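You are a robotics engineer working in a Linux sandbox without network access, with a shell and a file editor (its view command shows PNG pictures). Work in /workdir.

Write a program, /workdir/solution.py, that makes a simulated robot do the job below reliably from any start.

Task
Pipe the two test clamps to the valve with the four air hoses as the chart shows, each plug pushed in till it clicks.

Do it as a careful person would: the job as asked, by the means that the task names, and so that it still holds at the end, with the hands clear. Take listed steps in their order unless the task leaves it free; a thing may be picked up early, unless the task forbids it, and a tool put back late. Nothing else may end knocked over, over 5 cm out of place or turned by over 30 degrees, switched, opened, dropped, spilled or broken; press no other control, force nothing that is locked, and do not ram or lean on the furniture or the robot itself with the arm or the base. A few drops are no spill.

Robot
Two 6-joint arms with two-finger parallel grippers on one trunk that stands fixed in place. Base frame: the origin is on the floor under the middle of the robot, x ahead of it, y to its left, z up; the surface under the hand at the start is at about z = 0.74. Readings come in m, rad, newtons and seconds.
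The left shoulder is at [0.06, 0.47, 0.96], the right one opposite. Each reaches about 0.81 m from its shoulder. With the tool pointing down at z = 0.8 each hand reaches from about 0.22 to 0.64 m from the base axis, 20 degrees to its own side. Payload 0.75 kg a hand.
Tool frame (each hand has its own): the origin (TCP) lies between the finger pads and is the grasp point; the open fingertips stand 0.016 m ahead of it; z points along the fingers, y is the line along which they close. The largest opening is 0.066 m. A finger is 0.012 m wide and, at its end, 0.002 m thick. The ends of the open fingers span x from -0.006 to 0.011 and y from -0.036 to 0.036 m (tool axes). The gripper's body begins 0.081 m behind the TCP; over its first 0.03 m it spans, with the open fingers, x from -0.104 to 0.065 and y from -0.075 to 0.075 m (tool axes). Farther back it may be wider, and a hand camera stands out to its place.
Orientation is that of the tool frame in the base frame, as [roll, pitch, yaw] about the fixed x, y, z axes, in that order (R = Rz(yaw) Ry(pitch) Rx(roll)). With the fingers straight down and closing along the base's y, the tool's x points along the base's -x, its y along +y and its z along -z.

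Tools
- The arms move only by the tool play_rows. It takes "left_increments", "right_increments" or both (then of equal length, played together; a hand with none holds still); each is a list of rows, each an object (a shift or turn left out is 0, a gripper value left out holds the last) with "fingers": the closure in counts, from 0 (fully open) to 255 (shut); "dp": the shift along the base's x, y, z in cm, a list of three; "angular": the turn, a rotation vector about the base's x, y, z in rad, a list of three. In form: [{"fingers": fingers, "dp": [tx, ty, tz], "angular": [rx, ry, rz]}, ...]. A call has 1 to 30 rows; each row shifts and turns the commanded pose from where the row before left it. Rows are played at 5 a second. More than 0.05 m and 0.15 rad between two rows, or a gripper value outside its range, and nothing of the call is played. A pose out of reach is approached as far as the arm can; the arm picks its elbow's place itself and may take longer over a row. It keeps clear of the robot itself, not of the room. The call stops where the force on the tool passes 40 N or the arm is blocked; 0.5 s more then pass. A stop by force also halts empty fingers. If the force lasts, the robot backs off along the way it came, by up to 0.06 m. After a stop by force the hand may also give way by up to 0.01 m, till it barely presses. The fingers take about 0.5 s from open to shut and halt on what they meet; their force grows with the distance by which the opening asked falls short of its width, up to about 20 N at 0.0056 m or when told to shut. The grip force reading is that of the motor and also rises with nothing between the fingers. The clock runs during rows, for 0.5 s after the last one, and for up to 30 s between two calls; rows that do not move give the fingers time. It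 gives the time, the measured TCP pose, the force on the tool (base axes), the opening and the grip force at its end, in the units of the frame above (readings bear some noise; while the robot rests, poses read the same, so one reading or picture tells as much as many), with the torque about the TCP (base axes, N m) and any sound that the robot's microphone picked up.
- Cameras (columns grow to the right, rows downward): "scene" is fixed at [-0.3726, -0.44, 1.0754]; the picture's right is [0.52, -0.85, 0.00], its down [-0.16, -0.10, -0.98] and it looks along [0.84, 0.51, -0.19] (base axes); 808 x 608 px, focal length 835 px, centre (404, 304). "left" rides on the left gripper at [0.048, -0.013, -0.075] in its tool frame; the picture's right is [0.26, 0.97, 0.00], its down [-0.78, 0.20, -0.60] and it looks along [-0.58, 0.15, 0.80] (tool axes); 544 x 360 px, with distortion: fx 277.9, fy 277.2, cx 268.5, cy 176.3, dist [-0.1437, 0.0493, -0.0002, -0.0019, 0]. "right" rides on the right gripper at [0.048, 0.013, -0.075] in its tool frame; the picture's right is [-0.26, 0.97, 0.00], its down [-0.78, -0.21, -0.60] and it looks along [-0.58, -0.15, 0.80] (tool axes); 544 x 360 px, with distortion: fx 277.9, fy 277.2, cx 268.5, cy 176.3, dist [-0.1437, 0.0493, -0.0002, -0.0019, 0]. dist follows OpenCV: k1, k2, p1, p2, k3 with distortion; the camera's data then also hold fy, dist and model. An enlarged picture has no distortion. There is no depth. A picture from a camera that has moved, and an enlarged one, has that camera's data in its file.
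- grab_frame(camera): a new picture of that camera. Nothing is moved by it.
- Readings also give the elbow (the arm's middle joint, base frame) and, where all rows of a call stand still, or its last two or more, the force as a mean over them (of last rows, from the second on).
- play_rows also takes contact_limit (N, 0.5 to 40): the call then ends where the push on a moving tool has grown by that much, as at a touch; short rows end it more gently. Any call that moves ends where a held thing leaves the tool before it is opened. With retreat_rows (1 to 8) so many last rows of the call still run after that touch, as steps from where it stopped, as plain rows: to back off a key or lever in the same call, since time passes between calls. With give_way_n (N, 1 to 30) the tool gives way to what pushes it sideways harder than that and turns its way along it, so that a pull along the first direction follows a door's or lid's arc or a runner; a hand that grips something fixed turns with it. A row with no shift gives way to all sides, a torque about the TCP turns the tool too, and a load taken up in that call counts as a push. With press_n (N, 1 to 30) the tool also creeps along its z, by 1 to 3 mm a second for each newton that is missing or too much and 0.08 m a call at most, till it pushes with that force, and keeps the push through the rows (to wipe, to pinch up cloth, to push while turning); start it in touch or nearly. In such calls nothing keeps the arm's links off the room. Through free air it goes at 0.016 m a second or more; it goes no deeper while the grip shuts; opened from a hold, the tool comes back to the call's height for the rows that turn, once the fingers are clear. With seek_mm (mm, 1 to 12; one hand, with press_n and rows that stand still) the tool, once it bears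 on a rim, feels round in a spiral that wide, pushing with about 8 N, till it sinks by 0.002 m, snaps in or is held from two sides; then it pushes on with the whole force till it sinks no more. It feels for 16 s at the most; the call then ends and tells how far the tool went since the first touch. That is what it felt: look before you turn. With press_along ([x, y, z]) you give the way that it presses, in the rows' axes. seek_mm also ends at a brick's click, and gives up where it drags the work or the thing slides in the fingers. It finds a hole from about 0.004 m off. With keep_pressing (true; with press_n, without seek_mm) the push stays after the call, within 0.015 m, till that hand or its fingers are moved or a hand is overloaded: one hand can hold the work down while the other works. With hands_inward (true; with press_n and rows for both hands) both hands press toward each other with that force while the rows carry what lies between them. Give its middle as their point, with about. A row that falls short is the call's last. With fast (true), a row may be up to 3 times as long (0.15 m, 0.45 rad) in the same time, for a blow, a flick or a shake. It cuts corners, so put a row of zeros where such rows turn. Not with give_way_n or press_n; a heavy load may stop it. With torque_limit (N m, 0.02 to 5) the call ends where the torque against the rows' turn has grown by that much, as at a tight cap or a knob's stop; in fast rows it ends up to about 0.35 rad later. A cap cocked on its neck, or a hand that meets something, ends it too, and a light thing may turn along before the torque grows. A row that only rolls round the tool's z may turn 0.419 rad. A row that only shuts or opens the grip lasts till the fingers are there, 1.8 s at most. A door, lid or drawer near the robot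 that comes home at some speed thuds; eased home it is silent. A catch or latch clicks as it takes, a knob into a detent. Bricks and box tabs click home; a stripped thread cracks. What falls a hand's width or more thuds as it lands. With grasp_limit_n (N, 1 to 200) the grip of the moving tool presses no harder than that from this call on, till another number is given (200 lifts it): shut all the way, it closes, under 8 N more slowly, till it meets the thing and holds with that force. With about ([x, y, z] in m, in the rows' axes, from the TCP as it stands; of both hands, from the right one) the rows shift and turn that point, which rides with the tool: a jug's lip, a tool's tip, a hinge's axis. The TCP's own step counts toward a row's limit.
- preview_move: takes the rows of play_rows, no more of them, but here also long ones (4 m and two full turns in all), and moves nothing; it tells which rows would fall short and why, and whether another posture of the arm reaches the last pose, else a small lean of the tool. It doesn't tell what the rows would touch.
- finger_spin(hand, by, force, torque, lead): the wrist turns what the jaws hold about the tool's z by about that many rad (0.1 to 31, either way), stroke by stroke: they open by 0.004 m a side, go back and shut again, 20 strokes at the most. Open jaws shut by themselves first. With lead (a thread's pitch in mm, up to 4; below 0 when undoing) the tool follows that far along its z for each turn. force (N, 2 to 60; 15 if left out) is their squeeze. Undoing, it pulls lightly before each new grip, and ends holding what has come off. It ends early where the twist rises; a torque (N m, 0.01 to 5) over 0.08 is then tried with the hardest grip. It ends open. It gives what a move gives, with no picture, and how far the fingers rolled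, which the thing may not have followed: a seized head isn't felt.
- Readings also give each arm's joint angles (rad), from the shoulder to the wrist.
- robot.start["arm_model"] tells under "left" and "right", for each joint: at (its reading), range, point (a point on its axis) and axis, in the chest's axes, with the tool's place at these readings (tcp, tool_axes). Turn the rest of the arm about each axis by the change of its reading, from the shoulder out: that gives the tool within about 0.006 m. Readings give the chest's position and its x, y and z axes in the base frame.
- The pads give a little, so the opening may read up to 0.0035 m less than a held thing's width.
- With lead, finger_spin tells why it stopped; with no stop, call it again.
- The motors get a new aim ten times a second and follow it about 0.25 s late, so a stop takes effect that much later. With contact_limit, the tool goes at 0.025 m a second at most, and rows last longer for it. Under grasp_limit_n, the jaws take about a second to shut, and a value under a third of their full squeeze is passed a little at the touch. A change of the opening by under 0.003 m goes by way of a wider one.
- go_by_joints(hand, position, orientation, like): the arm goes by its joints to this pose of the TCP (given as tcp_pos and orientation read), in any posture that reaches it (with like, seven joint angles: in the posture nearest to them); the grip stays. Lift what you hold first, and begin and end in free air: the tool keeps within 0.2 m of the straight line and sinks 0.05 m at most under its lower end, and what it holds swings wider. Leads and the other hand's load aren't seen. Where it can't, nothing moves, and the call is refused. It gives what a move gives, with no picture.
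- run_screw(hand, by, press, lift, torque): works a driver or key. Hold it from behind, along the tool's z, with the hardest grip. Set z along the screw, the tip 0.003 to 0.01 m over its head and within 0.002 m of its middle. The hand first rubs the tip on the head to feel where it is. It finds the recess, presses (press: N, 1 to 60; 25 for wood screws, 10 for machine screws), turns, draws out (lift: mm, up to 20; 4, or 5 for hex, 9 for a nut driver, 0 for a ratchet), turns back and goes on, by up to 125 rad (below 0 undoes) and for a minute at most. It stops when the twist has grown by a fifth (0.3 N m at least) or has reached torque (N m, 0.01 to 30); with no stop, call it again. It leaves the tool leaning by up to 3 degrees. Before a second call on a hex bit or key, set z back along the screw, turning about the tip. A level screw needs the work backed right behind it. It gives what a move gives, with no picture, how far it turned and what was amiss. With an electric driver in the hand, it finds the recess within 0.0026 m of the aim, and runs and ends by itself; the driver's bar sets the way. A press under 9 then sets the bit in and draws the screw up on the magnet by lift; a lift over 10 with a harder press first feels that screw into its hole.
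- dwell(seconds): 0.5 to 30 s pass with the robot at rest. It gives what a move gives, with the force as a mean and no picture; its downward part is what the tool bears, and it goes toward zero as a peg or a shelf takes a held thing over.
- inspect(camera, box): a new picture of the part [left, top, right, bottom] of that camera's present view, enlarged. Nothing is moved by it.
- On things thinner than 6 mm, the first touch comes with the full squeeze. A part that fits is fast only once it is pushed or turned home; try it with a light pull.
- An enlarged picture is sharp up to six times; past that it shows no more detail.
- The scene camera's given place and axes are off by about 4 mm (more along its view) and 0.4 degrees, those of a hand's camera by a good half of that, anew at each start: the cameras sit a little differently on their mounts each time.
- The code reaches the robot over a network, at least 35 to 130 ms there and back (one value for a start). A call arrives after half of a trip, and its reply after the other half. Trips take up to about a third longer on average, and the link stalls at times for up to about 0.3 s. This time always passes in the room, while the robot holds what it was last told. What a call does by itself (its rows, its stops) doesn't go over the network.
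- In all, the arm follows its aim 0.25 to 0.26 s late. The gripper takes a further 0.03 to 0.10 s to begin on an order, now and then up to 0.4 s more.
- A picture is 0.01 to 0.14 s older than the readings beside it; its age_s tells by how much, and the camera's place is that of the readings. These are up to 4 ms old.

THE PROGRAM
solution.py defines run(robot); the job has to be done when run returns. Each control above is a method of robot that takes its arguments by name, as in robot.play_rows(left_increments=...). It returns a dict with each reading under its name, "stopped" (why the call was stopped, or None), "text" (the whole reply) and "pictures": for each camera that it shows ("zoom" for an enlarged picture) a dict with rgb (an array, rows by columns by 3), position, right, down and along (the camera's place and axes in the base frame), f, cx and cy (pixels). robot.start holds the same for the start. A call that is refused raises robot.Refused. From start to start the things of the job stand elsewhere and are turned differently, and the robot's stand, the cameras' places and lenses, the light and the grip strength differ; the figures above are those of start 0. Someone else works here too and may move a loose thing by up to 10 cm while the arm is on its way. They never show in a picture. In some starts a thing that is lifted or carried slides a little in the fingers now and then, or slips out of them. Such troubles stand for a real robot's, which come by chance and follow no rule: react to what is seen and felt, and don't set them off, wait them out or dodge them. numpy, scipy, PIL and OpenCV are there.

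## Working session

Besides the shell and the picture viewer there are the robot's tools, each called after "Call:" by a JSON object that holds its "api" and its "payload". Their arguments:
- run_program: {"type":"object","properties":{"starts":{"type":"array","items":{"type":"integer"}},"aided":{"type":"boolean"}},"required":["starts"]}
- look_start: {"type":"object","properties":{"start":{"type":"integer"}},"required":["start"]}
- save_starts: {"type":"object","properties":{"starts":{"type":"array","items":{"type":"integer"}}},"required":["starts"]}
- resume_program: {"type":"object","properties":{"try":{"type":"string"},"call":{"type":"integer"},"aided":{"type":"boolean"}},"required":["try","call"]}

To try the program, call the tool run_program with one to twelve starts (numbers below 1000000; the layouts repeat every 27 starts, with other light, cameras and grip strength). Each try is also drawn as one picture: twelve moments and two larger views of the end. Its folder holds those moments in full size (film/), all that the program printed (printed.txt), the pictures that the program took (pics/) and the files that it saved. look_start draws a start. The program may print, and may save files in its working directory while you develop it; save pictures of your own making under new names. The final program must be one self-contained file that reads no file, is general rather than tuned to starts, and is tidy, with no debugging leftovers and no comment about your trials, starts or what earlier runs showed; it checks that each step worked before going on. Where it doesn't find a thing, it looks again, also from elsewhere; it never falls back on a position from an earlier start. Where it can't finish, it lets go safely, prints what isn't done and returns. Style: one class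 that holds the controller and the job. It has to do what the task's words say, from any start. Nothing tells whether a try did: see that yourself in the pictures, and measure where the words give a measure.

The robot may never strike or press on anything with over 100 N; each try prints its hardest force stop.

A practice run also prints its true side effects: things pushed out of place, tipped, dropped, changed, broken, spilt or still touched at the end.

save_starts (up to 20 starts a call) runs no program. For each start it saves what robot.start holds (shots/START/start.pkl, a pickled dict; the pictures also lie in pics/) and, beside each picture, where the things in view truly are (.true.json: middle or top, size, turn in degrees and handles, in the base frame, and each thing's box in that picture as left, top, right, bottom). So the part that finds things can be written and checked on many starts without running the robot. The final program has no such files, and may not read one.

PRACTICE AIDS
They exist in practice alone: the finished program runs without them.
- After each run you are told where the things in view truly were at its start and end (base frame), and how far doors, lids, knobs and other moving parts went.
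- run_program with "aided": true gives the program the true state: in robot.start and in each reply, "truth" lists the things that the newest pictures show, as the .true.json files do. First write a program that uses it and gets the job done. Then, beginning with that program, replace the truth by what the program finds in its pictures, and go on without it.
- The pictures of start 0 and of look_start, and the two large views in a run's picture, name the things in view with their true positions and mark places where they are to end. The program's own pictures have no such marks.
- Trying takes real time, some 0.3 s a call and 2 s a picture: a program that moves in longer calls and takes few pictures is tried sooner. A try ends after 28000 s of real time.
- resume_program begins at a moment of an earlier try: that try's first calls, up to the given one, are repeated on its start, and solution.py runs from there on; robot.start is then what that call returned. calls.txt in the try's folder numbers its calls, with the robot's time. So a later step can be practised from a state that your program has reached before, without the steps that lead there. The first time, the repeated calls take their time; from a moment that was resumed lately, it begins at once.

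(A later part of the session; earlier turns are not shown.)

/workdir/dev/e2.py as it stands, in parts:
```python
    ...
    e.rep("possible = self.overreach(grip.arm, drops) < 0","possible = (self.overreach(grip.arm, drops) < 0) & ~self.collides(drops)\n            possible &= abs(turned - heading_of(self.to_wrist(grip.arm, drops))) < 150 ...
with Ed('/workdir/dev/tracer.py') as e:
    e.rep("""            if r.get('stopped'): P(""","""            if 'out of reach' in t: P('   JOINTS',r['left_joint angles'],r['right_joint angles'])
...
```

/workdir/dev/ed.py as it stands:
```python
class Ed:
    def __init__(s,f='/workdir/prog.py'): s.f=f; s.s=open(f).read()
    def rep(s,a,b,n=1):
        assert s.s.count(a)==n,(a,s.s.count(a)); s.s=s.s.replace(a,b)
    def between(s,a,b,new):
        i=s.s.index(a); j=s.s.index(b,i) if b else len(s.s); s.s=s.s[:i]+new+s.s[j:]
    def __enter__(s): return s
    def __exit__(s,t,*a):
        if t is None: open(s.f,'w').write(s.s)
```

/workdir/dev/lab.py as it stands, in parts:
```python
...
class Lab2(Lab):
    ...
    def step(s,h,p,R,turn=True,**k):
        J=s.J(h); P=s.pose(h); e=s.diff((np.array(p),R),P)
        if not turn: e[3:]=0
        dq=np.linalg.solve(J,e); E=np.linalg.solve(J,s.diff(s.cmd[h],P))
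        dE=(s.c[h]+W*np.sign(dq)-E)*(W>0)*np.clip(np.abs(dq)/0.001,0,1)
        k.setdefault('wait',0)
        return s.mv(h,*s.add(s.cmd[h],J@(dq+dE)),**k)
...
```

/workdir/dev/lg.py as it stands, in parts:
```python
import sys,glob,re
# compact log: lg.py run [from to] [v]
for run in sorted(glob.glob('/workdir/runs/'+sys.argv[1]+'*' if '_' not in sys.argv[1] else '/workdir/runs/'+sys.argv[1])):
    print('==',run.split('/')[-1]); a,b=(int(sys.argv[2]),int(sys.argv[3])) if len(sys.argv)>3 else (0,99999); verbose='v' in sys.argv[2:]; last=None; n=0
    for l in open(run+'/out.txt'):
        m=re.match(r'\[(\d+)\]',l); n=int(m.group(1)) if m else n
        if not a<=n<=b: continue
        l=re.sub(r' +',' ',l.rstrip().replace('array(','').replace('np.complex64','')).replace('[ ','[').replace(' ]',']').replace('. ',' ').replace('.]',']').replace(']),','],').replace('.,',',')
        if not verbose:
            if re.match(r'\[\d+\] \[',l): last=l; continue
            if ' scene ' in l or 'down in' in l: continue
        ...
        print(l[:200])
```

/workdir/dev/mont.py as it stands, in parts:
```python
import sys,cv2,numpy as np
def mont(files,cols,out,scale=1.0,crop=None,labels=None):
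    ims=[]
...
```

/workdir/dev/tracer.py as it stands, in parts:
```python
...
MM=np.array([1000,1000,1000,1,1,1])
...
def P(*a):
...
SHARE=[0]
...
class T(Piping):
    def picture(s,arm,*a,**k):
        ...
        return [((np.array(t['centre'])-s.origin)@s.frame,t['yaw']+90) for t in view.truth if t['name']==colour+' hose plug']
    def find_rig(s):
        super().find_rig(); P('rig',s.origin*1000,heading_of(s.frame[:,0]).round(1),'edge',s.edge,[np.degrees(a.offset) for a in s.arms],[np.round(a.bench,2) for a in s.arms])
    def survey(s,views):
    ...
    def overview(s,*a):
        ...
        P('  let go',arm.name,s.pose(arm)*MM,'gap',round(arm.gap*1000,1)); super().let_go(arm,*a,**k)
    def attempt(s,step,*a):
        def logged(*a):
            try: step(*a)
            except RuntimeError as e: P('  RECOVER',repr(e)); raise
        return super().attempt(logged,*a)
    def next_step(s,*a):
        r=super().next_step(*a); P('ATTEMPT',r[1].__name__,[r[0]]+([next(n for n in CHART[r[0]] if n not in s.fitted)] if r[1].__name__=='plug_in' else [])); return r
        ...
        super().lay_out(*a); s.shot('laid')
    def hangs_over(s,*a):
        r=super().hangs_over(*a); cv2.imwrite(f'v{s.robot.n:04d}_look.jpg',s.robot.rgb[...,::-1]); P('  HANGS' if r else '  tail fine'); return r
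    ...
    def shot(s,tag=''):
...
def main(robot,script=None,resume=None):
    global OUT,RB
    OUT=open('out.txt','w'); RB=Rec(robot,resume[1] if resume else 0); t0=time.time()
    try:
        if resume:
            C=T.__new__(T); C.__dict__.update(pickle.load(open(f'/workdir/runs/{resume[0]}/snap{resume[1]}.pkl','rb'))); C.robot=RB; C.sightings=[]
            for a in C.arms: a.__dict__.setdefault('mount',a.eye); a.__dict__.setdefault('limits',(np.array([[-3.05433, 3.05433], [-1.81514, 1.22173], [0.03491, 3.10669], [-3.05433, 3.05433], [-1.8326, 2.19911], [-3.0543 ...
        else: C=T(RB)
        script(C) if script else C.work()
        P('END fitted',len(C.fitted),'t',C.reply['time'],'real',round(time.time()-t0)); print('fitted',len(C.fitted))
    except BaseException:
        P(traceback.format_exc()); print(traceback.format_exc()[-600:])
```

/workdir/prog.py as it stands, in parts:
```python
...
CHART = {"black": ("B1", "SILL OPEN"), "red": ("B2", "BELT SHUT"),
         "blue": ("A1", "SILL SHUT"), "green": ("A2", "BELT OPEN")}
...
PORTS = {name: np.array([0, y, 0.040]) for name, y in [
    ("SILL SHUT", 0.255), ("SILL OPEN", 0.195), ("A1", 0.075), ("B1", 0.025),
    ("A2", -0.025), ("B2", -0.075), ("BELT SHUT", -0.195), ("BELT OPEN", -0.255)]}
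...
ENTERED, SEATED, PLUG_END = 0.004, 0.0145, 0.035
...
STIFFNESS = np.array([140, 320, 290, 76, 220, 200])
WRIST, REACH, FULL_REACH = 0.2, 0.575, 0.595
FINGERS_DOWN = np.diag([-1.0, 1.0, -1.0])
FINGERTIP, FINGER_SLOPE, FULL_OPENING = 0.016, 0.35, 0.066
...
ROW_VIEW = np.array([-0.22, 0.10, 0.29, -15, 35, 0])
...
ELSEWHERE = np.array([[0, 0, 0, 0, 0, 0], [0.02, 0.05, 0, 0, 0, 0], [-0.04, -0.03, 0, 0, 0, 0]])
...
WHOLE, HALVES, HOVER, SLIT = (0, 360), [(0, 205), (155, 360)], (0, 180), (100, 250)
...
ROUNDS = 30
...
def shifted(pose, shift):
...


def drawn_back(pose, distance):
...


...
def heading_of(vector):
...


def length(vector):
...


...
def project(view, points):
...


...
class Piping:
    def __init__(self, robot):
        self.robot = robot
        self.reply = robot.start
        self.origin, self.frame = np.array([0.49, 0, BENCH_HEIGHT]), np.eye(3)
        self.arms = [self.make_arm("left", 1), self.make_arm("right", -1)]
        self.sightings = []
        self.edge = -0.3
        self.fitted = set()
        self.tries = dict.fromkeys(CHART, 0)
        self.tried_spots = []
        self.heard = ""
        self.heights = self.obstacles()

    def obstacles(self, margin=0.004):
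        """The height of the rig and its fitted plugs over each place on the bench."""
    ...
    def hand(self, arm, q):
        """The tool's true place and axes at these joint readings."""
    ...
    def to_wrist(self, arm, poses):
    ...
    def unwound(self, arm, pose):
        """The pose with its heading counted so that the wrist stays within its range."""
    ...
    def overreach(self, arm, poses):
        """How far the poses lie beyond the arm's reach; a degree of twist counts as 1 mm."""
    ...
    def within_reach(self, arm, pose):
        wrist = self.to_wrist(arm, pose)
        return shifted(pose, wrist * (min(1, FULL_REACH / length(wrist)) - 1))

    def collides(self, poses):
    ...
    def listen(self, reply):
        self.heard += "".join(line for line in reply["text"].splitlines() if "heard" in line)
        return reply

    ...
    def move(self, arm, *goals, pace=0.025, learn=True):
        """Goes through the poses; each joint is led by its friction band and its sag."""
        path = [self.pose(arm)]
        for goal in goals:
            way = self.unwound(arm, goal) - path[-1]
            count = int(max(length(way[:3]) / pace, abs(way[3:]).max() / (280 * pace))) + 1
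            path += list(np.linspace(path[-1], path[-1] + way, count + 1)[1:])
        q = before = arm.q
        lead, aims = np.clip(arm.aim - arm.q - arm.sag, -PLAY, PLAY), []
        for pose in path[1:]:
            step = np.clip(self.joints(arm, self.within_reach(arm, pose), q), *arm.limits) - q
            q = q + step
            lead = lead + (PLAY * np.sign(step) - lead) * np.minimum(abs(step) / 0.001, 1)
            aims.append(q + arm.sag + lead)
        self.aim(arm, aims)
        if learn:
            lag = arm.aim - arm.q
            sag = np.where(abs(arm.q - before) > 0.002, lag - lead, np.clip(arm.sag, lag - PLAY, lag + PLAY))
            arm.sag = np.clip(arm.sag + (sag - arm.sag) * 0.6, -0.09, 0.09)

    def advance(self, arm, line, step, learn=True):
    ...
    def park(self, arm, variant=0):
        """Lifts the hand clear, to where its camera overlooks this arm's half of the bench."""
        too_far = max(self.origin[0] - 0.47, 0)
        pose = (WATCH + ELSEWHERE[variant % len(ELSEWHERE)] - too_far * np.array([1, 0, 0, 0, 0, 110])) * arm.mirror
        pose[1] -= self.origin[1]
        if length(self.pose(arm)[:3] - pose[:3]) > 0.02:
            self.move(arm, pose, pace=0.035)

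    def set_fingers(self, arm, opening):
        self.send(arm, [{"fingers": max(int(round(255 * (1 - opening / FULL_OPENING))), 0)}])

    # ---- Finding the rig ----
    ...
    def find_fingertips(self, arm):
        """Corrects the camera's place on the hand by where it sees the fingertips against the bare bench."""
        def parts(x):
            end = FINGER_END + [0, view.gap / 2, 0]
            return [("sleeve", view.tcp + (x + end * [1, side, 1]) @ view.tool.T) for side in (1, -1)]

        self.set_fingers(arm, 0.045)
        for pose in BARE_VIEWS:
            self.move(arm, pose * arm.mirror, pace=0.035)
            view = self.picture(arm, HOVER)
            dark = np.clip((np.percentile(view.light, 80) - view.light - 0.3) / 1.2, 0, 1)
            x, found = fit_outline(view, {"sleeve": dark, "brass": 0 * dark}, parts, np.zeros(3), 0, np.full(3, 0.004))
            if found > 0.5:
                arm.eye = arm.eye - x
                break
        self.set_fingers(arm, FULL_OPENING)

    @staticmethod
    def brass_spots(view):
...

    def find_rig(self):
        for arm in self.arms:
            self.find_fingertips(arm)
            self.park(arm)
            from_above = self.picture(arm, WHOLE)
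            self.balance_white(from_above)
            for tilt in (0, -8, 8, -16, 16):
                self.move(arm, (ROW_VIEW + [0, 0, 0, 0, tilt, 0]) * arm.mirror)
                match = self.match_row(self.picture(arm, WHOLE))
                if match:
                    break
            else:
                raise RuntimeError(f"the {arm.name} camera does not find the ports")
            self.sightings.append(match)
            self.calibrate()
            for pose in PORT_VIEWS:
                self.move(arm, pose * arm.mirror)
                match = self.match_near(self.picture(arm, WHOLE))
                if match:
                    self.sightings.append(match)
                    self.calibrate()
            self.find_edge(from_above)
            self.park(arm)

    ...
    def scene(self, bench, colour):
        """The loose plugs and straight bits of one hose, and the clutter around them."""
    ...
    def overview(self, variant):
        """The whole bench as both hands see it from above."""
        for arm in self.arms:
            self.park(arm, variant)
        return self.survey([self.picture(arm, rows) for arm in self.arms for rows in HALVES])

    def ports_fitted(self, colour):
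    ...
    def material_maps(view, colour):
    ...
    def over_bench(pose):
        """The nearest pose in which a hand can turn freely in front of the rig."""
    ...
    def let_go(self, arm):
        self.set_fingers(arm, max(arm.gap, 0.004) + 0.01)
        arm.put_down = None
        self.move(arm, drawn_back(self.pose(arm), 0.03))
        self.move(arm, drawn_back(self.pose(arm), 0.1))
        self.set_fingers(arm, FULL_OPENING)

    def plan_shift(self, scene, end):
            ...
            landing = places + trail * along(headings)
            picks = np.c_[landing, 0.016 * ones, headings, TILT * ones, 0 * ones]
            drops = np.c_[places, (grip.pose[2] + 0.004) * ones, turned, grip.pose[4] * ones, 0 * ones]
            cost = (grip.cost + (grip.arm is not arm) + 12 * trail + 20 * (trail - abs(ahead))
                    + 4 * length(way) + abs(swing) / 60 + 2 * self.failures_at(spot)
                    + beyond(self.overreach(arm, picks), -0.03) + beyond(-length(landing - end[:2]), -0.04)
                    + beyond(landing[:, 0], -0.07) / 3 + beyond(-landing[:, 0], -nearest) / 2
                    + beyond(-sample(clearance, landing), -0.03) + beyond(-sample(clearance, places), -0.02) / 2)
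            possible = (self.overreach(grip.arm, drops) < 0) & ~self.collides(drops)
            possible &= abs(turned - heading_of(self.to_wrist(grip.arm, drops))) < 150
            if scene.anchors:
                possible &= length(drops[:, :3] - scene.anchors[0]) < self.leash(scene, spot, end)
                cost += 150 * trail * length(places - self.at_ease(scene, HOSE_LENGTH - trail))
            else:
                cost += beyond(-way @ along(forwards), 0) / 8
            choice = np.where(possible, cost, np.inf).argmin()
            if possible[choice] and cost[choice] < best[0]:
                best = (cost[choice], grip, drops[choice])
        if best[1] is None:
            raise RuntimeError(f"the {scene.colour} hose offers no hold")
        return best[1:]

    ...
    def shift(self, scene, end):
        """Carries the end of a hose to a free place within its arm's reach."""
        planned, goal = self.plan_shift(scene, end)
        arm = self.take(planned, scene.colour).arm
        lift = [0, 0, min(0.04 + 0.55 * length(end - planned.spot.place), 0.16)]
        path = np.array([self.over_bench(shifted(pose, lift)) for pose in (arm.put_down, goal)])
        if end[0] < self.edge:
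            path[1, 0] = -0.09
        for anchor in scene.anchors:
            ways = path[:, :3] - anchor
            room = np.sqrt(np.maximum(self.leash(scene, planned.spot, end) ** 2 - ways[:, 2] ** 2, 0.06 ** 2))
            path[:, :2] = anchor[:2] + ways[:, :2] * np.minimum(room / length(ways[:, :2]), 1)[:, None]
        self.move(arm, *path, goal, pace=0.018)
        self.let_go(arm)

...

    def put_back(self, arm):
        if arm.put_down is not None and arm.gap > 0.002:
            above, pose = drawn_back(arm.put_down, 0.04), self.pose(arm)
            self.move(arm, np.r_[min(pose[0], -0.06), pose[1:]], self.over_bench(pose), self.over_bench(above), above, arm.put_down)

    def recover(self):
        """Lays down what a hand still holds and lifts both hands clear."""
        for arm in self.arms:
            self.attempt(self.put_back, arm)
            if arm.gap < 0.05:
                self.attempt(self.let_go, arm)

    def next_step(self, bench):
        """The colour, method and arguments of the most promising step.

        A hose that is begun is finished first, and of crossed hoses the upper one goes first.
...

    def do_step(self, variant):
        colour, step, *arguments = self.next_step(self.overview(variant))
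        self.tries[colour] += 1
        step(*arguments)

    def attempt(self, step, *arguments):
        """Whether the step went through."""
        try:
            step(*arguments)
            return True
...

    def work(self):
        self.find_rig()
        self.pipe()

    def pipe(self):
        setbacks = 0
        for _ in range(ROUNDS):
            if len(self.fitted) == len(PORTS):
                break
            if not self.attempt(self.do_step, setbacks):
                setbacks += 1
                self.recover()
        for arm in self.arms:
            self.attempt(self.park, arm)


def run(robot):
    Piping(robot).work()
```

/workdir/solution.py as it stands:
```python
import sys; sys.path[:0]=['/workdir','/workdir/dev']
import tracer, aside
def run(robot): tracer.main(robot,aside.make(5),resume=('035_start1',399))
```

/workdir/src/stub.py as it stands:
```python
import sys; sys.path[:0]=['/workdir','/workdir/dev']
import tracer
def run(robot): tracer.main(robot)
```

```bash
cd /workdir/dev; cat > e4.py <<'E'
from ed import Ed
with Ed() as e:
    e.rep("""        wrist = self.to_wrist(arm, pose)
        return shifted(pose, wrist * (min(1, FULL_REACH / length(wrist)) - 1))""",
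"""        wrist, reach = self.to_wrist(arm, pose), np.interp(pose[2], [0.15, 0.4], [FULL_REACH, REACH])
        return shifted(pose, wrist * (min(1, reach / length(wrist)) - 1))""")
    e.rep("""            arm.sag = np.clip(arm.sag + (sag - arm.sag) * 0.6, -0.09, 0.09)
""","""            if abs(sag).max() < MOST_SAG:
                arm.sag = arm.sag + (sag - arm.sag) * 0.6
            else:
                arm.aim = arm.q + arm.sag + lead
""")
    e.rep("WRIST, REACH, FULL_REACH =","MOST_SAG = 0.08\nWRIST, REACH, FULL_REACH =")
    e.rep("""        self.heard += "".join(line for line in reply["text"].splitlines() if "heard" in line)
""","""        sounds = "".join(line for line in reply["text"].splitlines() if "heard" in line)
        self.heard += sounds
        self.popped |= "pop" in sounds
""")
    e.rep("""        self.heard = ""
        self.heights""","""        self.heard, self.popped, self.finished = "", False, False
        self.heights""")
    e.rep("""            self.move(arm, pose, pace=0.035)

""","""            self.move(arm, pose, pace=0.035)
        if arm.gap < 0.06:
            self.set_fingers(arm, FULL_OPENING)

""")
    e.rep("""                break
        self.set_fingers(arm, FULL_OPENING)
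""","""                break
""")
    e.rep("""        self.move(arm, drawn_back(self.pose(arm), 0.1))
        self.set_fingers(arm, FULL_OPENING)
""","""        self.move(arm, drawn_back(self.pose(arm), 0.1))
""")
    e.rep("    def find_rig(self):","    def find_rig(self, variant):")
    e.rep("""            self.park(arm)
            from_above""","""            self.park(arm, variant)
            from_above""")
    e.rep("(ROW_VIEW + [0, 0, 0, 0, tilt, 0])","(ROW_VIEW + ELSEWHERE[variant] + [0, 0, 0, 0, tilt, 0])")
    e.rep("""        return self.survey([self.picture(arm, rows) for arm in self.arms for rows in HALVES])
""",'''        views = [self.picture(arm, rows) for arm in self.arms for rows in HALVES]
        if self.popped:
            self.fitted = {name for colour in CHART for name in CHART[colour]
                           if name in self.fitted and self.shows_plug(views, colour, name)}
            self.heights, self.popped = self.obstacles(), False
        return self.survey(views)

    def shows_plug(self, views, colour, name):
        """Whether a picture shows a sleeve of this colour at the port."""
        patch = np.array(list(product((-3, 0, 3), (-3, 0, 3), [0]))) / 1000
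        points = PORTS[name] - [SEATED, 0, 0] + patch * [2, 1, 0] + patch[:, None]
        return any(ndimage.map_coordinates(self.material_maps(view, colour)["sleeve"], project(view, points).T[::-1],
                                           order=1).mean(0).max() > 0.33 for view in views)
''')
    e.rep("""        self.move(arm, *path, goal, pace=0.018)
""","""        self.move(arm, *path, pace=0.018)
        self.move(arm, goal, pace=0.018)
""")
    e.rep("""            possible = (self.overreach(grip.arm, drops) < 0) & ~self.collides(drops)
            possible &= abs(turned - heading_of(self.to_wrist(grip.arm, drops))) < 150
""","""            possible = (self.overreach(grip.arm, drops) < 0) & (abs(turned - heading_of(self.to_wrist(grip.arm, drops))) < 150)
""")
    e.rep("""            choice = np.where(possible, cost, np.inf).argmin()
            if possible[choice] and cost[choice] < best[0]:
                best = (cost[choice], grip, drops[choice])
""","""            better = np.flatnonzero(possible & (cost < best[0]))
            for choice in better[np.argsort(cost[better])]:
                if not self.collides(drops[choice]):
                    best = (cost[choice], grip, drops[choice])
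                    break
""")
    e.between("    def put_back(self","    def next_step",'''    def put_back(self, arm):
        if arm.put_down is not None and arm.gap > 0.002:
            above, pose = shifted(arm.put_down, [0, 0, 0.04]), self.pose(arm)
            self.move(arm, np.r_[min(pose[0], -0.06), pose[1:]], self.over_bench(pose), self.over_bench(above))
            self.move(arm, above, arm.put_down)

    def recover(self):
        """Lays down what a hand still holds and lifts both hands clear."""
        for arm in self.arms:
            if not self.attempt(self.put_back, arm):
                self.attempt(self.put_back, arm)
            if arm.gap < 0.05:
                self.attempt(self.let_go, arm)

''')
    e.between("    def do_step(self","    def attempt",'''    def do_step(self, variant):
        bench = self.overview(variant)
        self.finished = len(self.fitted) == len(PORTS)
        if not self.finished:
            colour, step, *arguments = self.next_step(bench)
            self.tries[colour] += 1
            step(*arguments)

''')
    e.between("    def work(self","def run(",'''    def pipe(self):
        setbacks = 0
        for _ in range(ROUNDS):
            if not self.attempt(self.do_step, setbacks):
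                setbacks += 1
                self.recover()
            if self.finished:
                break

    def work(self):
        if any(self.attempt(self.find_rig, variant) for variant in range(len(ELSEWHERE))):
            self.pipe()
        for arm in self.arms:
            self.attempt(self.park, arm)
        missing = [f"{colour} into {name}" for colour in CHART for name in CHART[colour] if name not in self.fitted]
        print(f"Not done: {', '.join(missing)}." if missing else "All eight plugs have clicked in.")


''')
with Ed('/workdir/dev/tracer.py') as e:
    e.rep("""    def find_rig(s):
        super().find_rig(); P('rig',""","""    def find_rig(s,*a):
        super().find_rig(*a); P('eyes',[(a.mount-a.eye)*1000 for a in s.arms]); P('rig',""")
    e.rep("""    def hangs_over(s,*a):""","""    def find_fingertips(s,*a):
        super().find_fingertips(*a); P('  tips share %.2f'%SHARE[0])
    def move(s,arm,*a,**k):
        super().move(arm,*a,**k)
        e=(s.pose(arm)-s.unwound(arm,s.within_reach(arm,a[-1])))*MM
        if abs(e[:3]).max()>22 or abs(e[3:]).max()>6: P('   OFF',arm.name,e,'at',a[-1]*MM,'sag',np.degrees(arm.sag))
    def hangs_over(s,*a):""")
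    e.rep("C.robot=RB; C.sightings=[]","C.robot=RB; C.sightings=[]; C.__dict__.setdefault('popped',False); C.__dict__.setdefault('finished',False)")
E
python3 e4.py; cd ..; cp src/stub.py solution.py; python3 -c "import prog"
```

```text
(no output)
```

Call:
{"api": "run_program", "payload": {"starts": [1,5,11,12,15,17], "aided": true}}

```text
start 1: the program ran to its end; ended at 680 s after 576 calls; force stops 1, the hardest at 40 N; side effects: none; picture: runs/048_start1/film.png
truly, at the start (base frame, m): blue air hose middle [0.463, 0.145, 0.743]; blue hose plug middle [0.454, 0.383, 0.747], turned 4.0 degrees; blue hose plug middle [0.483, -0.092, 0.747], turned -176.0 degrees; black air hose middle [0.42, -0.08, 0.743]; black hose plug middle [0.425, 0.158, 0.747], turned 0.0 degrees; black hose plug middle [0.426, -0.318, 0.747], turned -180.0 degrees; green air hose middle [0.375, 0.213, 0.743]; green hose plug middle [0.374, 0.451, 0.747], turned 2.0 degrees; green hose plug middle [0.388, -0.024, 0.747], turned -178.0 degrees; red air hose middle [0.364, 0.012, 0.743]; red hose plug middle [0.351, 0.25, 0.747], turned 5.0 degrees; red hose plug middle [0.388, -0.225, 0.747], turned -176.0 degrees
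truly, at the end (base frame, m): blue air hose middle [0.4, 0.225, 0.762]; blue hose plug middle [0.521, 0.135, 0.78], turned -90.0 degrees; blue hose plug middle [0.521, 0.315, 0.78], turned -90.0 degrees; black air hose middle [0.4, 0.166, 0.759]; black hose plug middle [0.521, 0.085, 0.78], turned -89.0 degrees; black hose plug middle [0.52, 0.255, 0.779], turned -91.0 degrees; green air hose middle [0.406, -0.08, 0.765]; green hose plug middle [0.521, -0.195, 0.78], turned -89.0 degrees; green hose plug middle [0.521, 0.035, 0.78], turned -88.0 degrees; red air hose middle [0.398, -0.076, 0.759]; red hose plug middle [0.521, -0.135, 0.78], turned -89.0 degrees; red hose plug middle [0.521, -0.014, 0.78], turned -91.0 degrees
Setback: the left arm was stopped: stopped in row 1 (left hand): the force on the tool passed its limit at 40 N (the readings are from after the stop); the commanded pose is now the measured one.
All eight plugs have clicked in.
fitted 8

start 5: the program ran to its end; ended at 115 s after 71 calls; force stops 3, the hardest at 40 N; side effects: none; picture: runs/048_start5/film.png
truly, at the start (base frame, m): blue air hose middle [0.345, 0.034, 0.746]; blue hose plug middle [0.261, 0.256, 0.747], turned 31.0 degrees; blue hose plug middle [0.389, -0.199, 0.747], turned -179.0 degrees; black air hose middle [0.307, 0.026, 0.746]; black hose plug middle [0.371, 0.253, 0.747], turned -4.0 degrees; green air hose middle [0.302, -0.056, 0.745]; green hose plug middle [0.364, -0.287, 0.747], turned -169.0 degrees; red air hose middle [0.276, -0.033, 0.743]; red hose plug middle [0.328, 0.199, 0.747], turned -13.0 degrees; red hose plug middle [0.243, -0.269, 0.747], turned 171.0 degrees
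truly, at the end (base frame, m): blue air hose middle [0.345, 0.034, 0.746]; blue hose plug middle [0.261, 0.256, 0.747], turned 31.0 degrees; blue hose plug middle [0.389, -0.199, 0.747], turned -179.0 degrees; black air hose middle [0.307, 0.026, 0.746]; black hose plug middle [0.371, 0.253, 0.747], turned -4.0 degrees; black hose plug middle [0.194, -0.181, 0.748], turned 140.0 degrees; green air hose middle [0.302, -0.056, 0.745]; green hose plug middle [0.23, 0.17, 0.747], turned 26.0 degrees; green hose plug middle [0.364, -0.287, 0.747], turned -169.0 degrees; red air hose middle [0.276, -0.033, 0.743]; red hose plug middle [0.328, 0.199, 0.747], turned -13.0 degrees; red hose plug middle [0.243, -0.269, 0.747], turned 171.0 degrees
Setback: the right arm was stopped: stopped in row 3 (right hand): the force on the tool passed its limit at 40 N (the readings are from after the stop); the commanded pose is now the measured one.
Setback: the right arm was stopped: stopped in row 4 (right hand): the force on the tool passed its limit at 40 N (the readings are from after the stop); the commanded pose is now the measured one.
Setback: the right arm was stopped: stopped in row 4 (right hand): the force on the tool passed its limit at 40 N (the readings are from after the stop); the commanded pose is now the measured one.
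Not done: black into B1, black into SILL OPEN, red into B2, red into BELT SHUT, blue into A1, blue into SILL SHUT, green into A2, green into BELT OPEN.
fitted 0

start 11: the program ran to its end; ended at 749 s after 576 calls; force stops 0; side effects: none; picture: runs/048_start11/film.png
truly, at the start (base frame, m): blue air hose middle [0.46, -0.012, 0.743]; blue hose plug middle [0.477, 0.226, 0.747], turned -3.0 degrees; blue hose plug middle [0.454, -0.25, 0.747], turned 177.0 degrees; black air hose middle [0.503, -0.11, 0.743]; black hose plug middle [0.5, 0.128, 0.747], turned 2.0 degrees; black hose plug middle [0.517, -0.348, 0.747], turned -178.0 degrees; green air hose middle [0.356, -0.011, 0.743]; green hose plug middle [0.325, 0.226, 0.747], turned 9.0 degrees; green hose plug middle [0.398, -0.245, 0.747], turned -171.0 degrees; red air hose middle [0.317, -0.178, 0.743]; red hose plug middle [0.283, 0.057, 0.747], turned 18.0 degrees; red hose plug middle [0.329, -0.415, 0.747], turned -180.0 degrees
truly, at the end (base frame, m): blue air hose middle [0.401, 0.126, 0.759]; blue hose plug middle [0.521, 0.035, 0.779], turned -90.0 degrees; blue hose plug middle [0.521, 0.216, 0.78], turned -91.0 degrees; black air hose middle [0.399, 0.07, 0.763]; black hose plug middle [0.52, -0.015, 0.78], turned -91.0 degrees; black hose plug middle [0.521, 0.155, 0.78], turned -89.0 degrees; green air hose middle [0.406, -0.18, 0.769]; green hose plug middle [0.521, -0.295, 0.78], turned 89.0 degrees; green hose plug middle [0.521, -0.065, 0.78], turned 90.0 degrees; red air hose middle [0.398, -0.178, 0.76]; red hose plug middle [0.521, -0.235, 0.78], turned -88.0 degrees; red hose plug middle [0.521, -0.115, 0.78], turned -91.0 degrees
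All eight plugs have clicked in.
fitted 8

start 12: the program ran to its end; ended at 1022 s after 690 calls; force stops 1, the hardest at 40 N; side effects: none; picture: runs/048_start12/film.png
truly, at the start (base frame, m): blue air hose middle [0.386, -0.027, 0.745]; blue hose plug middle [0.391, 0.211, 0.747], turned 4.0 degrees; blue hose plug middle [0.359, -0.264, 0.747], turned 168.0 degrees; black air hose middle [0.39, -0.146, 0.746]; black hose plug middle [0.353, 0.084, 0.748], turned 25.0 degrees; black hose plug middle [0.359, -0.379, 0.748], turned 163.0 degrees; green air hose middle [0.397, 0.012, 0.747]; green hose plug middle [0.347, 0.24, 0.747], turned -160.0 degrees; green hose plug middle [0.381, -0.222, 0.748], turned -10.0 degrees; red air hose middle [0.23, 0.048, 0.743]; red hose plug middle [0.246, 0.285, 0.747], turned -2.0 degrees; red hose plug middle [0.225, -0.19, 0.747], turned 177.0 degrees
truly, at the end (base frame, m): blue air hose middle [0.315, 0.194, 0.77]; blue hose plug middle [0.421, 0.315, 0.78], turned 89.0 degrees; blue hose plug middle [0.419, 0.135, 0.78], turned 91.0 degrees; black air hose middle [0.313, 0.186, 0.767]; black hose plug middle [0.421, 0.085, 0.78], turned -91.0 degrees; black hose plug middle [0.42, 0.255, 0.78], turned -90.0 degrees; green air hose middle [0.305, -0.08, 0.767]; green hose plug middle [0.421, -0.195, 0.78], turned -91.0 degrees; green hose plug middle [0.421, 0.035, 0.78], turned -89.0 degrees; red air hose middle [0.298, -0.076, 0.76]; red hose plug middle [0.421, -0.135, 0.78], turned -89.0 degrees; red hose plug middle [0.421, -0.015, 0.78], turned -90.0 degrees
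Setback: the right fingers do not hold what they should.
Setback: the left arm was stopped: stopped in row 19 (left hand): the force on the tool passed its limit at 40 N (the readings are from after the stop); the commanded pose is now the measured one.
All eight plugs have clicked in.
fitted 8

start 15: the program ran to its end; ended at 413 s after 323 calls; force stops 0; side effects: rig green b is still touched; picture: runs/048_start15/film.png
truly, at the start (base frame, m): blue air hose middle [0.363, 0.104, 0.743]; blue hose plug middle [0.365, 0.34, 0.747], turned -6.0 degrees; blue hose plug middle [0.383, -0.133, 0.747], turned 179.0 degrees; black air hose middle [0.341, -0.007, 0.747]; black hose plug middle [0.417, 0.219, 0.747], turned 159.0 degrees; black hose plug middle [0.262, -0.232, 0.749], turned -17.0 degrees; green air hose middle [0.325, 0.211, 0.747]; green hose plug middle [0.309, 0.448, 0.747], turned 3.0 degrees; green hose plug middle [0.364, -0.023, 0.748], turned -174.0 degrees; red air hose middle [0.26, -0.007, 0.746]; red hose plug middle [0.221, 0.225, 0.747], turned 6.0 degrees; red hose plug middle [0.357, -0.221, 0.748], turned -148.0 degrees
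truly, at the end (base frame, m): blue air hose middle [0.3, 0.224, 0.764]; blue hose plug middle [0.421, 0.135, 0.78], turned -90.0 degrees; blue hose plug middle [0.421, 0.315, 0.78], turned -90.0 degrees; black air hose middle [0.3, 0.17, 0.764]; black hose plug middle [0.421, 0.085, 0.78], turned 90.0 degrees; black hose plug middle [0.421, 0.255, 0.78], turned 89.0 degrees; red air hose middle [0.062, -0.167, 0.053]
Setback: no loose hose is in sight.
Setback: no loose hose is in sight.
Setback: no loose hose is in sight.
Setback: no loose hose is in sight.
Setback: no loose hose is in sight.
Traceback (most recent call last):
  File "/workdir/dev/tracer.py", line 144, in main
    script(C) if script else C.work()
                             ~~~~~~^^
  File "/workdir/prog.py", line 1092, in work
    self.pipe()
    ~~~~~~~~~^^
  File "/workdir/prog.py", line 1086, in pipe
    self.recover()
    ~~~~~~~~~~~~^^
  File "/workdir/dev/tracer.py", line 123, in recover
    if s._setbacks>=CAP: raise SystemError('cap')
                         ^^^^^^^^^^^^^^^^^^^^^^^^
SystemError: cap

start 17: the program ran to its end; ended at 701 s after 517 calls; force stops 0; side effects: none; picture: runs/048_start17/film.png
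truly, at the start (base frame, m): blue air hose middle [0.487, 0.109, 0.743]; blue hose plug middle [0.538, 0.342, 0.747], turned -12.0 degrees; blue hose plug middle [0.447, -0.126, 0.747], turned 169.0 degrees; black air hose middle [0.503, -0.138, 0.743]; black hose plug middle [0.517, 0.1, 0.747], turned -2.0 degrees; black hose plug middle [0.501, -0.376, 0.747], turned 178.0 degrees; green air hose middle [0.367, 0.114, 0.743]; green hose plug middle [0.383, 0.352, 0.747], turned -2.0 degrees; green hose plug middle [0.363, -0.124, 0.747], turned 178.0 degrees; red air hose middle [0.309, 0.008, 0.743]; red hose plug middle [0.31, 0.246, 0.747], turned 1.0 degrees; red hose plug middle [0.318, -0.23, 0.747], turned -179.0 degrees
truly, at the end (base frame, m): blue air hose middle [0.401, 0.174, 0.76]; blue hose plug middle [0.521, 0.085, 0.78], turned -90.0 degrees; blue hose plug middle [0.521, 0.265, 0.78], turned -91.0 degrees; black air hose middle [0.418, 0.169, 0.763]; black hose plug middle [0.521, 0.035, 0.78], turned 88.0 degrees; black hose plug middle [0.392, 0.361, 0.75], turned -139.0 degrees; green air hose middle [0.342, 0.102, 0.743]; green hose plug middle [0.375, 0.338, 0.748], turned -2.0 degrees; green hose plug middle [0.307, -0.134, 0.748], turned 170.0 degrees; red air hose middle [0.404, -0.098, 0.76]; red hose plug middle [0.521, -0.185, 0.78], turned -90.0 degrees; red hose plug middle [0.521, -0.064, 0.78], turned -91.0 degrees
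Setback: the left fingers do not hold what they should.
Setback: the right fingers do not hold what they should.
Setback: no hold on the black hose where it was seen.
Setback: no hold on the black hose where it was seen.
Setback: no hold on the black hose where it was seen.
Traceback (most recent call last):
  File "/workdir/dev/tracer.py", line 144, in main
    script(C) if script else C.work()
                             ~~~~~~^^
  File "/workdir/prog.py", line 1092, in work
    self.pipe()
    ~~~~~~~~~^^
  File "/workdir/prog.py", line 1086, in pipe
    self.recover()
    ~~~~~~~~~~~~^^
  File "/workdir/dev/tracer.py", line 123, in recover
    if s._setbacks>=CAP: raise SystemError('cap')
                         ^^^^^^^^^^^^^^^^^^^^^^^^
SystemError: cap
```

```bash
cd /workdir; python3 dev/sm.py 048; grep -h "eyes\|tips share" runs/048*/out.txt | cut -c1-120; grep -c OFF runs/048*/out.txt
```

```text
048_start1 42:B1 (13,-1) 104:SILLOPEN !left arm was stopped: stopped in row 1 (left hand): the force on 130:SILLOPEN (14,-1) 185:B2 (14,3) 248:BELTSHUT (15,-2) 303:A1 (16,0) 365:SILLSHUT (16,-3) 420:~green 452:A2 (12,-3) 515:BELTOPEN (16,-4) END fitted 8 t 679.5 real 1152
048_start5 !right arm was stopped: stopped in row 3 (right hand): the force  !right arm was stopped: stopped in row 4 (right hand): the force  !right arm was stopped: stopped in row 4 (right hand): the force  END fitted 0 t 115.0 real 152
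048_start11 42:B2 (14,0) 106:BELTSHUT (16,0) 160:A1 (12,-1) 222:SILLSHUT (15,-1) 273:~black 300:B1 HANGS (13,-3) 375:SILLOPEN (12,-2) 427:~green 458:A2 (16,-1) 521:BELTOPEN (16,-2) END fitted 8 t 748.0 real 1297
048_start12 42:~red !right fingers do not hold what they should') 66:~black 95:~red 123:B2 (15,4) 185:BELTSHUT (16,-2) 237:B1 HANGS HANGS HANGS HANGS (17,-6) 324:SILLOPEN (14,-4) 372:A1 HANGS HANGS HANGS HANGS (17,-3) 460:SILLSHUT (16,-1) 511:~green !left arm was stopped: stopped in row 19 (left hand): the force o 542:~green 570:A2 (17,-1) 635:BELTOPEN (16,-4) END fitted 8 t 1022.0 real 1874
048_start15 42:B1 <thud, thud, thud, thud> (11,-2) 103:~black 132:SILLOPEN (15,0) 183:A1 (15,2) 246:SILLSHUT (16,2) !oose hose is in sight') !oose hose is in sight') !oose hose is in sight') !oose hose is in sight') !oose hose is in sight') if s._setbacks>=CAP: raise SystemError('cap') SystemError: cap
048_start17 42:B2 (12,-3) 103:BELTSHUT (14,-4) 153:~black 181:~black !left fingers do not hold what they should') 207:~blue 233:~black 263:~green !right fingers do not hold what they should') 291:~black !old on the black hose where it was seen') 313:A1 (12,2) 375:SILLSHUT (13,-3) 426:B1 (10,-2) 488:SILLOPEN ? ? ? !old on the black hose where it was seen') 506:SILLOPEN ? ? ? !old on the black hose where it was seen') if s._setbacks>=CAP: raise SystemError('cap') SystemError: cap
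[5]   tips share 0.37
[24]   tips share 0.41
[38] eyes [array([0., 0., 0.]), array([0., 0., 0.])]
[5]   tips share 0.34
[24]   tips share 0.39
[38] eyes [array([0., 0., 0.]), array([0., 0., 0.])]
[5]   tips share 0.37
[24]   tips share 0.39
[38] eyes [array([0., 0., 0.]), array([0., 0., 0.])]
[5]   tips share 0.37
[24]   tips share 0.37
[38] eyes [array([0., 0., 0.]), array([0., 0., 0.])]
[5]   tips share 0.36
[24]   tips share 0.38
[38] eyes [array([0., 0., 0.]), array([0., 0., 0.])]
[5]   tips share 0.41
[28]   tips share 0.41
[51]   tips share 0.41
runs/048_start1/out.txt:0
runs/048_start11/out.txt:0
runs/048_start12/out.txt:5
runs/048_start15/out.txt:1
runs/048_start17/out.txt:0
runs/048_start5/out.txt:0
```

```bash
cd /workdir; python3 dev/lg.py 048_start5 | cut -c1-170 | head -30; cat runs/048_start5/calls.txt | sed -n '14,34p' | tr '\n' ';'
```

```text
== 048_start5
[5] tips share 0.41
[23] STOPPED stopped in row 3 (right hand): the force on the tool passed its limit at 40 N (the readings are from after the stop); the commanded pose is now the measured 
[23] RECOVER RuntimeError('the right arm was stopped: stopped in row 3 (right hand): the force on the tool passed its limit at 40 N (the readings are from after the stop)
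[28] tips share 0.41
[46] STOPPED stopped in row 4 (right hand): the force on the tool passed its limit at 40 N (the readings are from after the stop); the commanded pose is now the measured 
[46] RECOVER RuntimeError('the right arm was stopped: stopped in row 4 (right hand): the force on the tool passed its limit at 40 N (the readings are from after the stop)
[51] tips share 0.41
[69] STOPPED stopped in row 4 (right hand): the force on the tool passed its limit at 40 N (the readings are from after the stop); the commanded pose is now the measured 
[69] RECOVER RuntimeError('the right arm was stopped: stopped in row 4 (right hand): the force on the tool passed its limit at 40 N (the readings are from after the stop)
[71] END fitted 0 t 115.0 real 152
14 18.7 s inspect;15 20.5 s play_rows;16 20.6 s inspect;17 23.8 s play_rows;18 23.9 s inspect;19 30.7 s play_rows;20 31.7 s play_rows;21 34.9 s play_rows;22 35.0 s inspect;23 36.6 s play_rows;24 37.6 s play_rows;25 40.5 s play_rows;26 40.6 s inspect;27 41.9 s play_rows;28 42.0 s inspect;29 45.5 s play_rows;30 46.5 s play_rows;31 46.5 s inspect;32 53.0 s play_rows;33 53.1 s inspect;34 55.0 s play_rows;
```

```bash
cd /workdir; python3 - <<'E'
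import sys,glob,pickle,cv2; sys.path[:0]=['/workdir','/workdir/dev']
from mont import mont
ims=[cv2.imread(f'runs/048_start5/v{n:04d}_fit.jpg') for n in (3,5,22)]+[cv2.imread(f'runs/048_start1/v{n:04d}_fit.jpg') for n in (22,24)]
ims.append(cv2.resize(cv2.imread(sorted(glob.glob('runs/048_start5/film/*'))[3]),(544,360)))
mont(ims,3,'tmp/p1.png',1)
E
ls runs/048_start5/film
```

```text
00_0s.png
01_14s.png
02_20s.png
03_37s.png
04_42s.png
05_59s.png
06_70s.png
07_82s.png
08_89s.png
09_100s.png
10_107s.png
11_115s.png
```

View /workdir/tmp/p1.png

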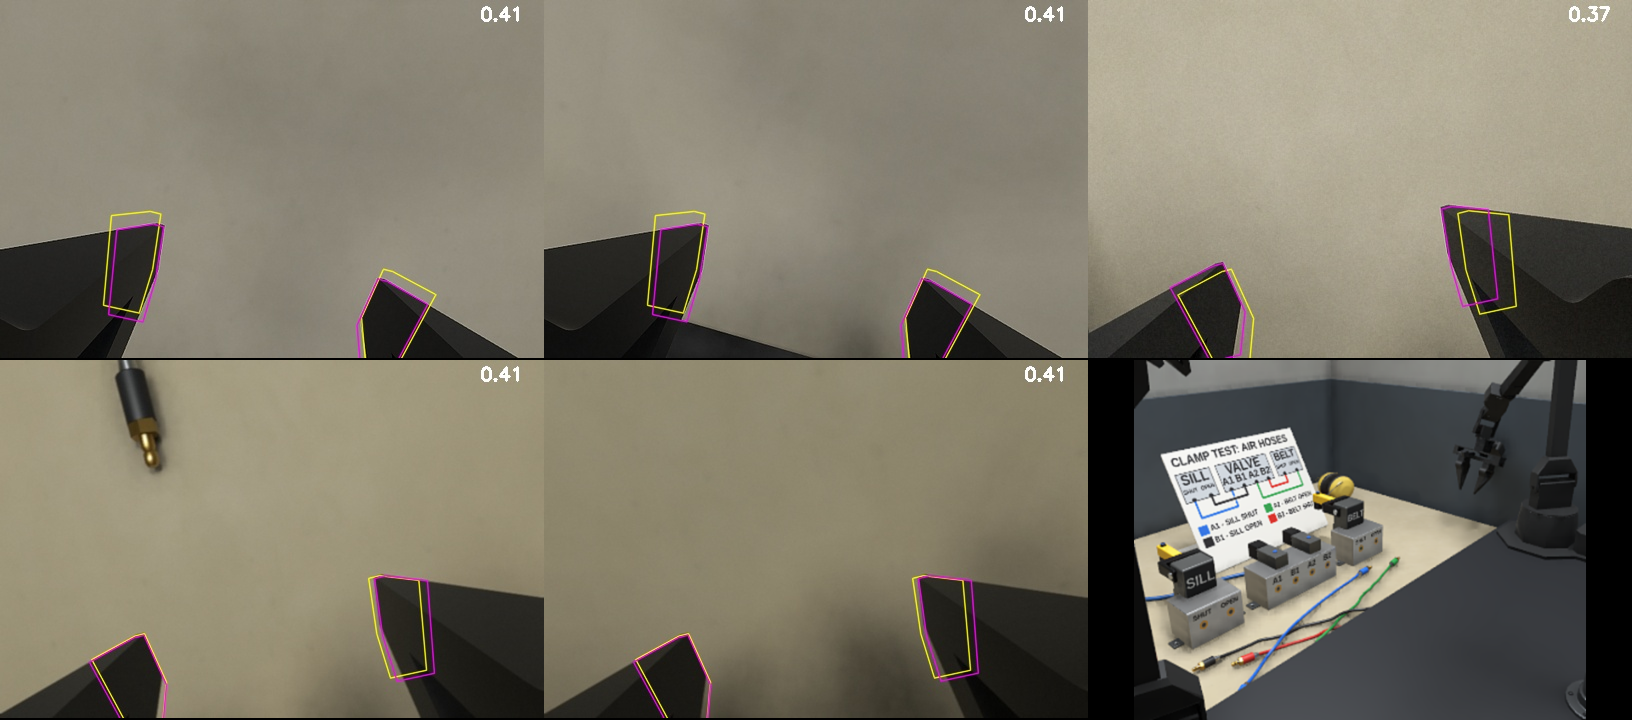

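```bash
cd /workdir; cat > solution.py <<'E'
import sys; sys.path[:0]=['/workdir','/workdir/dev']
from laytest import *
def script(C):
    arm=C.arms[1]
    def st(): P(C.pose(arm)*MM,'F',arm.force,np.degrees(arm.q),C.reply['right_elbow'],C.reply['right_moment'])
    C.set_fingers(arm,.045); C.move(arm,BARE_VIEWS[0]*arm.mirror,pace=.035); st(); C.shot()
    for k in np.linspace(0,1,7)[1:]:
        try: C.move(arm,(BARE_VIEWS[0]*(1-k)+k*BARE_VIEWS[1])*arm.mirror)
        except RuntimeError: st(); C.shot(); break
        st()
    r=C.robot.grab_frame(camera='right'); cv2.imwrite('hand.png',r['pictures']['right']['rgb'][...,::-1])
def run(robot): tracer.main(robot,script)
E
```

```text
(no output)
```

Call:
{"api": "run_program", "payload": {"starts": [5], "aided": true}}

```text
start 5: the program ran to its end; ended at 11 s after 10 calls; force stops 0; side effects: none; picture: runs/049_start5/film.png
truly, at the start (base frame, m): blue air hose middle [0.345, 0.034, 0.746]; blue hose plug middle [0.261, 0.256, 0.747], turned 31.0 degrees; blue hose plug middle [0.389, -0.199, 0.747], turned -179.0 degrees; black air hose middle [0.307, 0.026, 0.746]; black hose plug middle [0.371, 0.253, 0.747], turned -4.0 degrees; green air hose middle [0.302, -0.056, 0.745]; green hose plug middle [0.364, -0.287, 0.747], turned -169.0 degrees; red air hose middle [0.276, -0.033, 0.743]; red hose plug middle [0.328, 0.199, 0.747], turned -13.0 degrees; red hose plug middle [0.243, -0.269, 0.747], turned 171.0 degrees
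truly, at the end (base frame, m): blue air hose middle [0.345, 0.034, 0.746]; blue hose plug middle [0.261, 0.256, 0.747], turned 31.0 degrees; blue hose plug middle [0.389, -0.199, 0.747], turned -179.0 degrees; black air hose middle [0.307, 0.026, 0.746]; black hose plug middle [0.371, 0.253, 0.747], turned -4.0 degrees; green air hose middle [0.302, -0.056, 0.745]; green hose plug middle [0.364, -0.287, 0.747], turned -169.0 degrees; red air hose middle [0.276, -0.033, 0.743]; red hose plug middle [0.328, 0.199, 0.747], turned -13.0 degrees; ear defenders middle [0.838, -0.5, 0.781], turned -10.0 degrees
fitted 0
```

```bash
cd /workdir; cut -c1-200 runs/049_start5/out.txt | grep -v shot; python3 - <<'E'
import sys,glob,pickle,cv2; sys.path[:0]=['/workdir','/workdir/dev']
from mont import mont
ims=[cv2.imread(sorted(glob.glob('runs/049_start5/v*scene.jpg'))[-1]),cv2.resize(cv2.imread('runs/049_start5/hand.png'),(808,608))]
mont(ims,2,'tmp/p1.png',1)
E
```

```text
[2] [ -73.6 -499.6  198.   -89.6  -24.6   -0.9] F [-6.2  1.7 -0.9] [-17.4   9.  106.1  24.   75.1  64. ] [0.1611, -0.5021, 1.247] [0.03, 0.13, 0.09]
[4] [ -75.2 -508.6  186.3  -90.6  -23.5   -0.4] F [ 1.1 -0.4  2.2] [-18.4   9.4 107.8  23.4  72.3  63.2] [0.162, -0.504, 1.2459] [0.09, 0.09, 0.0]
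[5] [ -80.9 -519.7  173.6  -90.4  -22.    -0. ] F [ 0.9 -0.4  3.2] [-19.6   9.6 109.7  22.2  69.8  61.3] [0.162, -0.5071, 1.246] [0.11, 0.11, 0.02]
[6] [ -84.9 -529.4  160.8  -90.2  -20.1    0. ] F [1.4 0.3 2.2] [-20.4  10.2 111.2  20.6  67.2  60.3] [0.1649, -0.509, 1.2449] [0.14, 0.06, 0.02]
[7] [ -91.1 -539.7  146.8  -90.2  -18.4    0.2] F [1.1 0.7 2.8] [-21.4  10.7 113.2  19.2  64.1  59. ] [0.166, -0.5121, 1.244] [0.13, 0.1, 0.03]
[8] [ -96.5 -550.3  132.9  -89.7  -16.6   -0.1] F [ 0.6 -0.1  2.6] [-22.3  11.7 114.5  17.4  61.6  57.9] [0.1711, -0.515, 1.2419] [0.1, 0.11, 0.03]
[9] [-100.  -558.7  120.4  -89.9  -15.2   -0.2] F [ 1.5 -0.4  2.2] [-23.1  12.8 115.6  16.3  59.   57.5] [0.174, -0.5189, 1.2391] [0.11, 0.14, -0.01]
[10] END fitted 0 t 10.8 real 13
```

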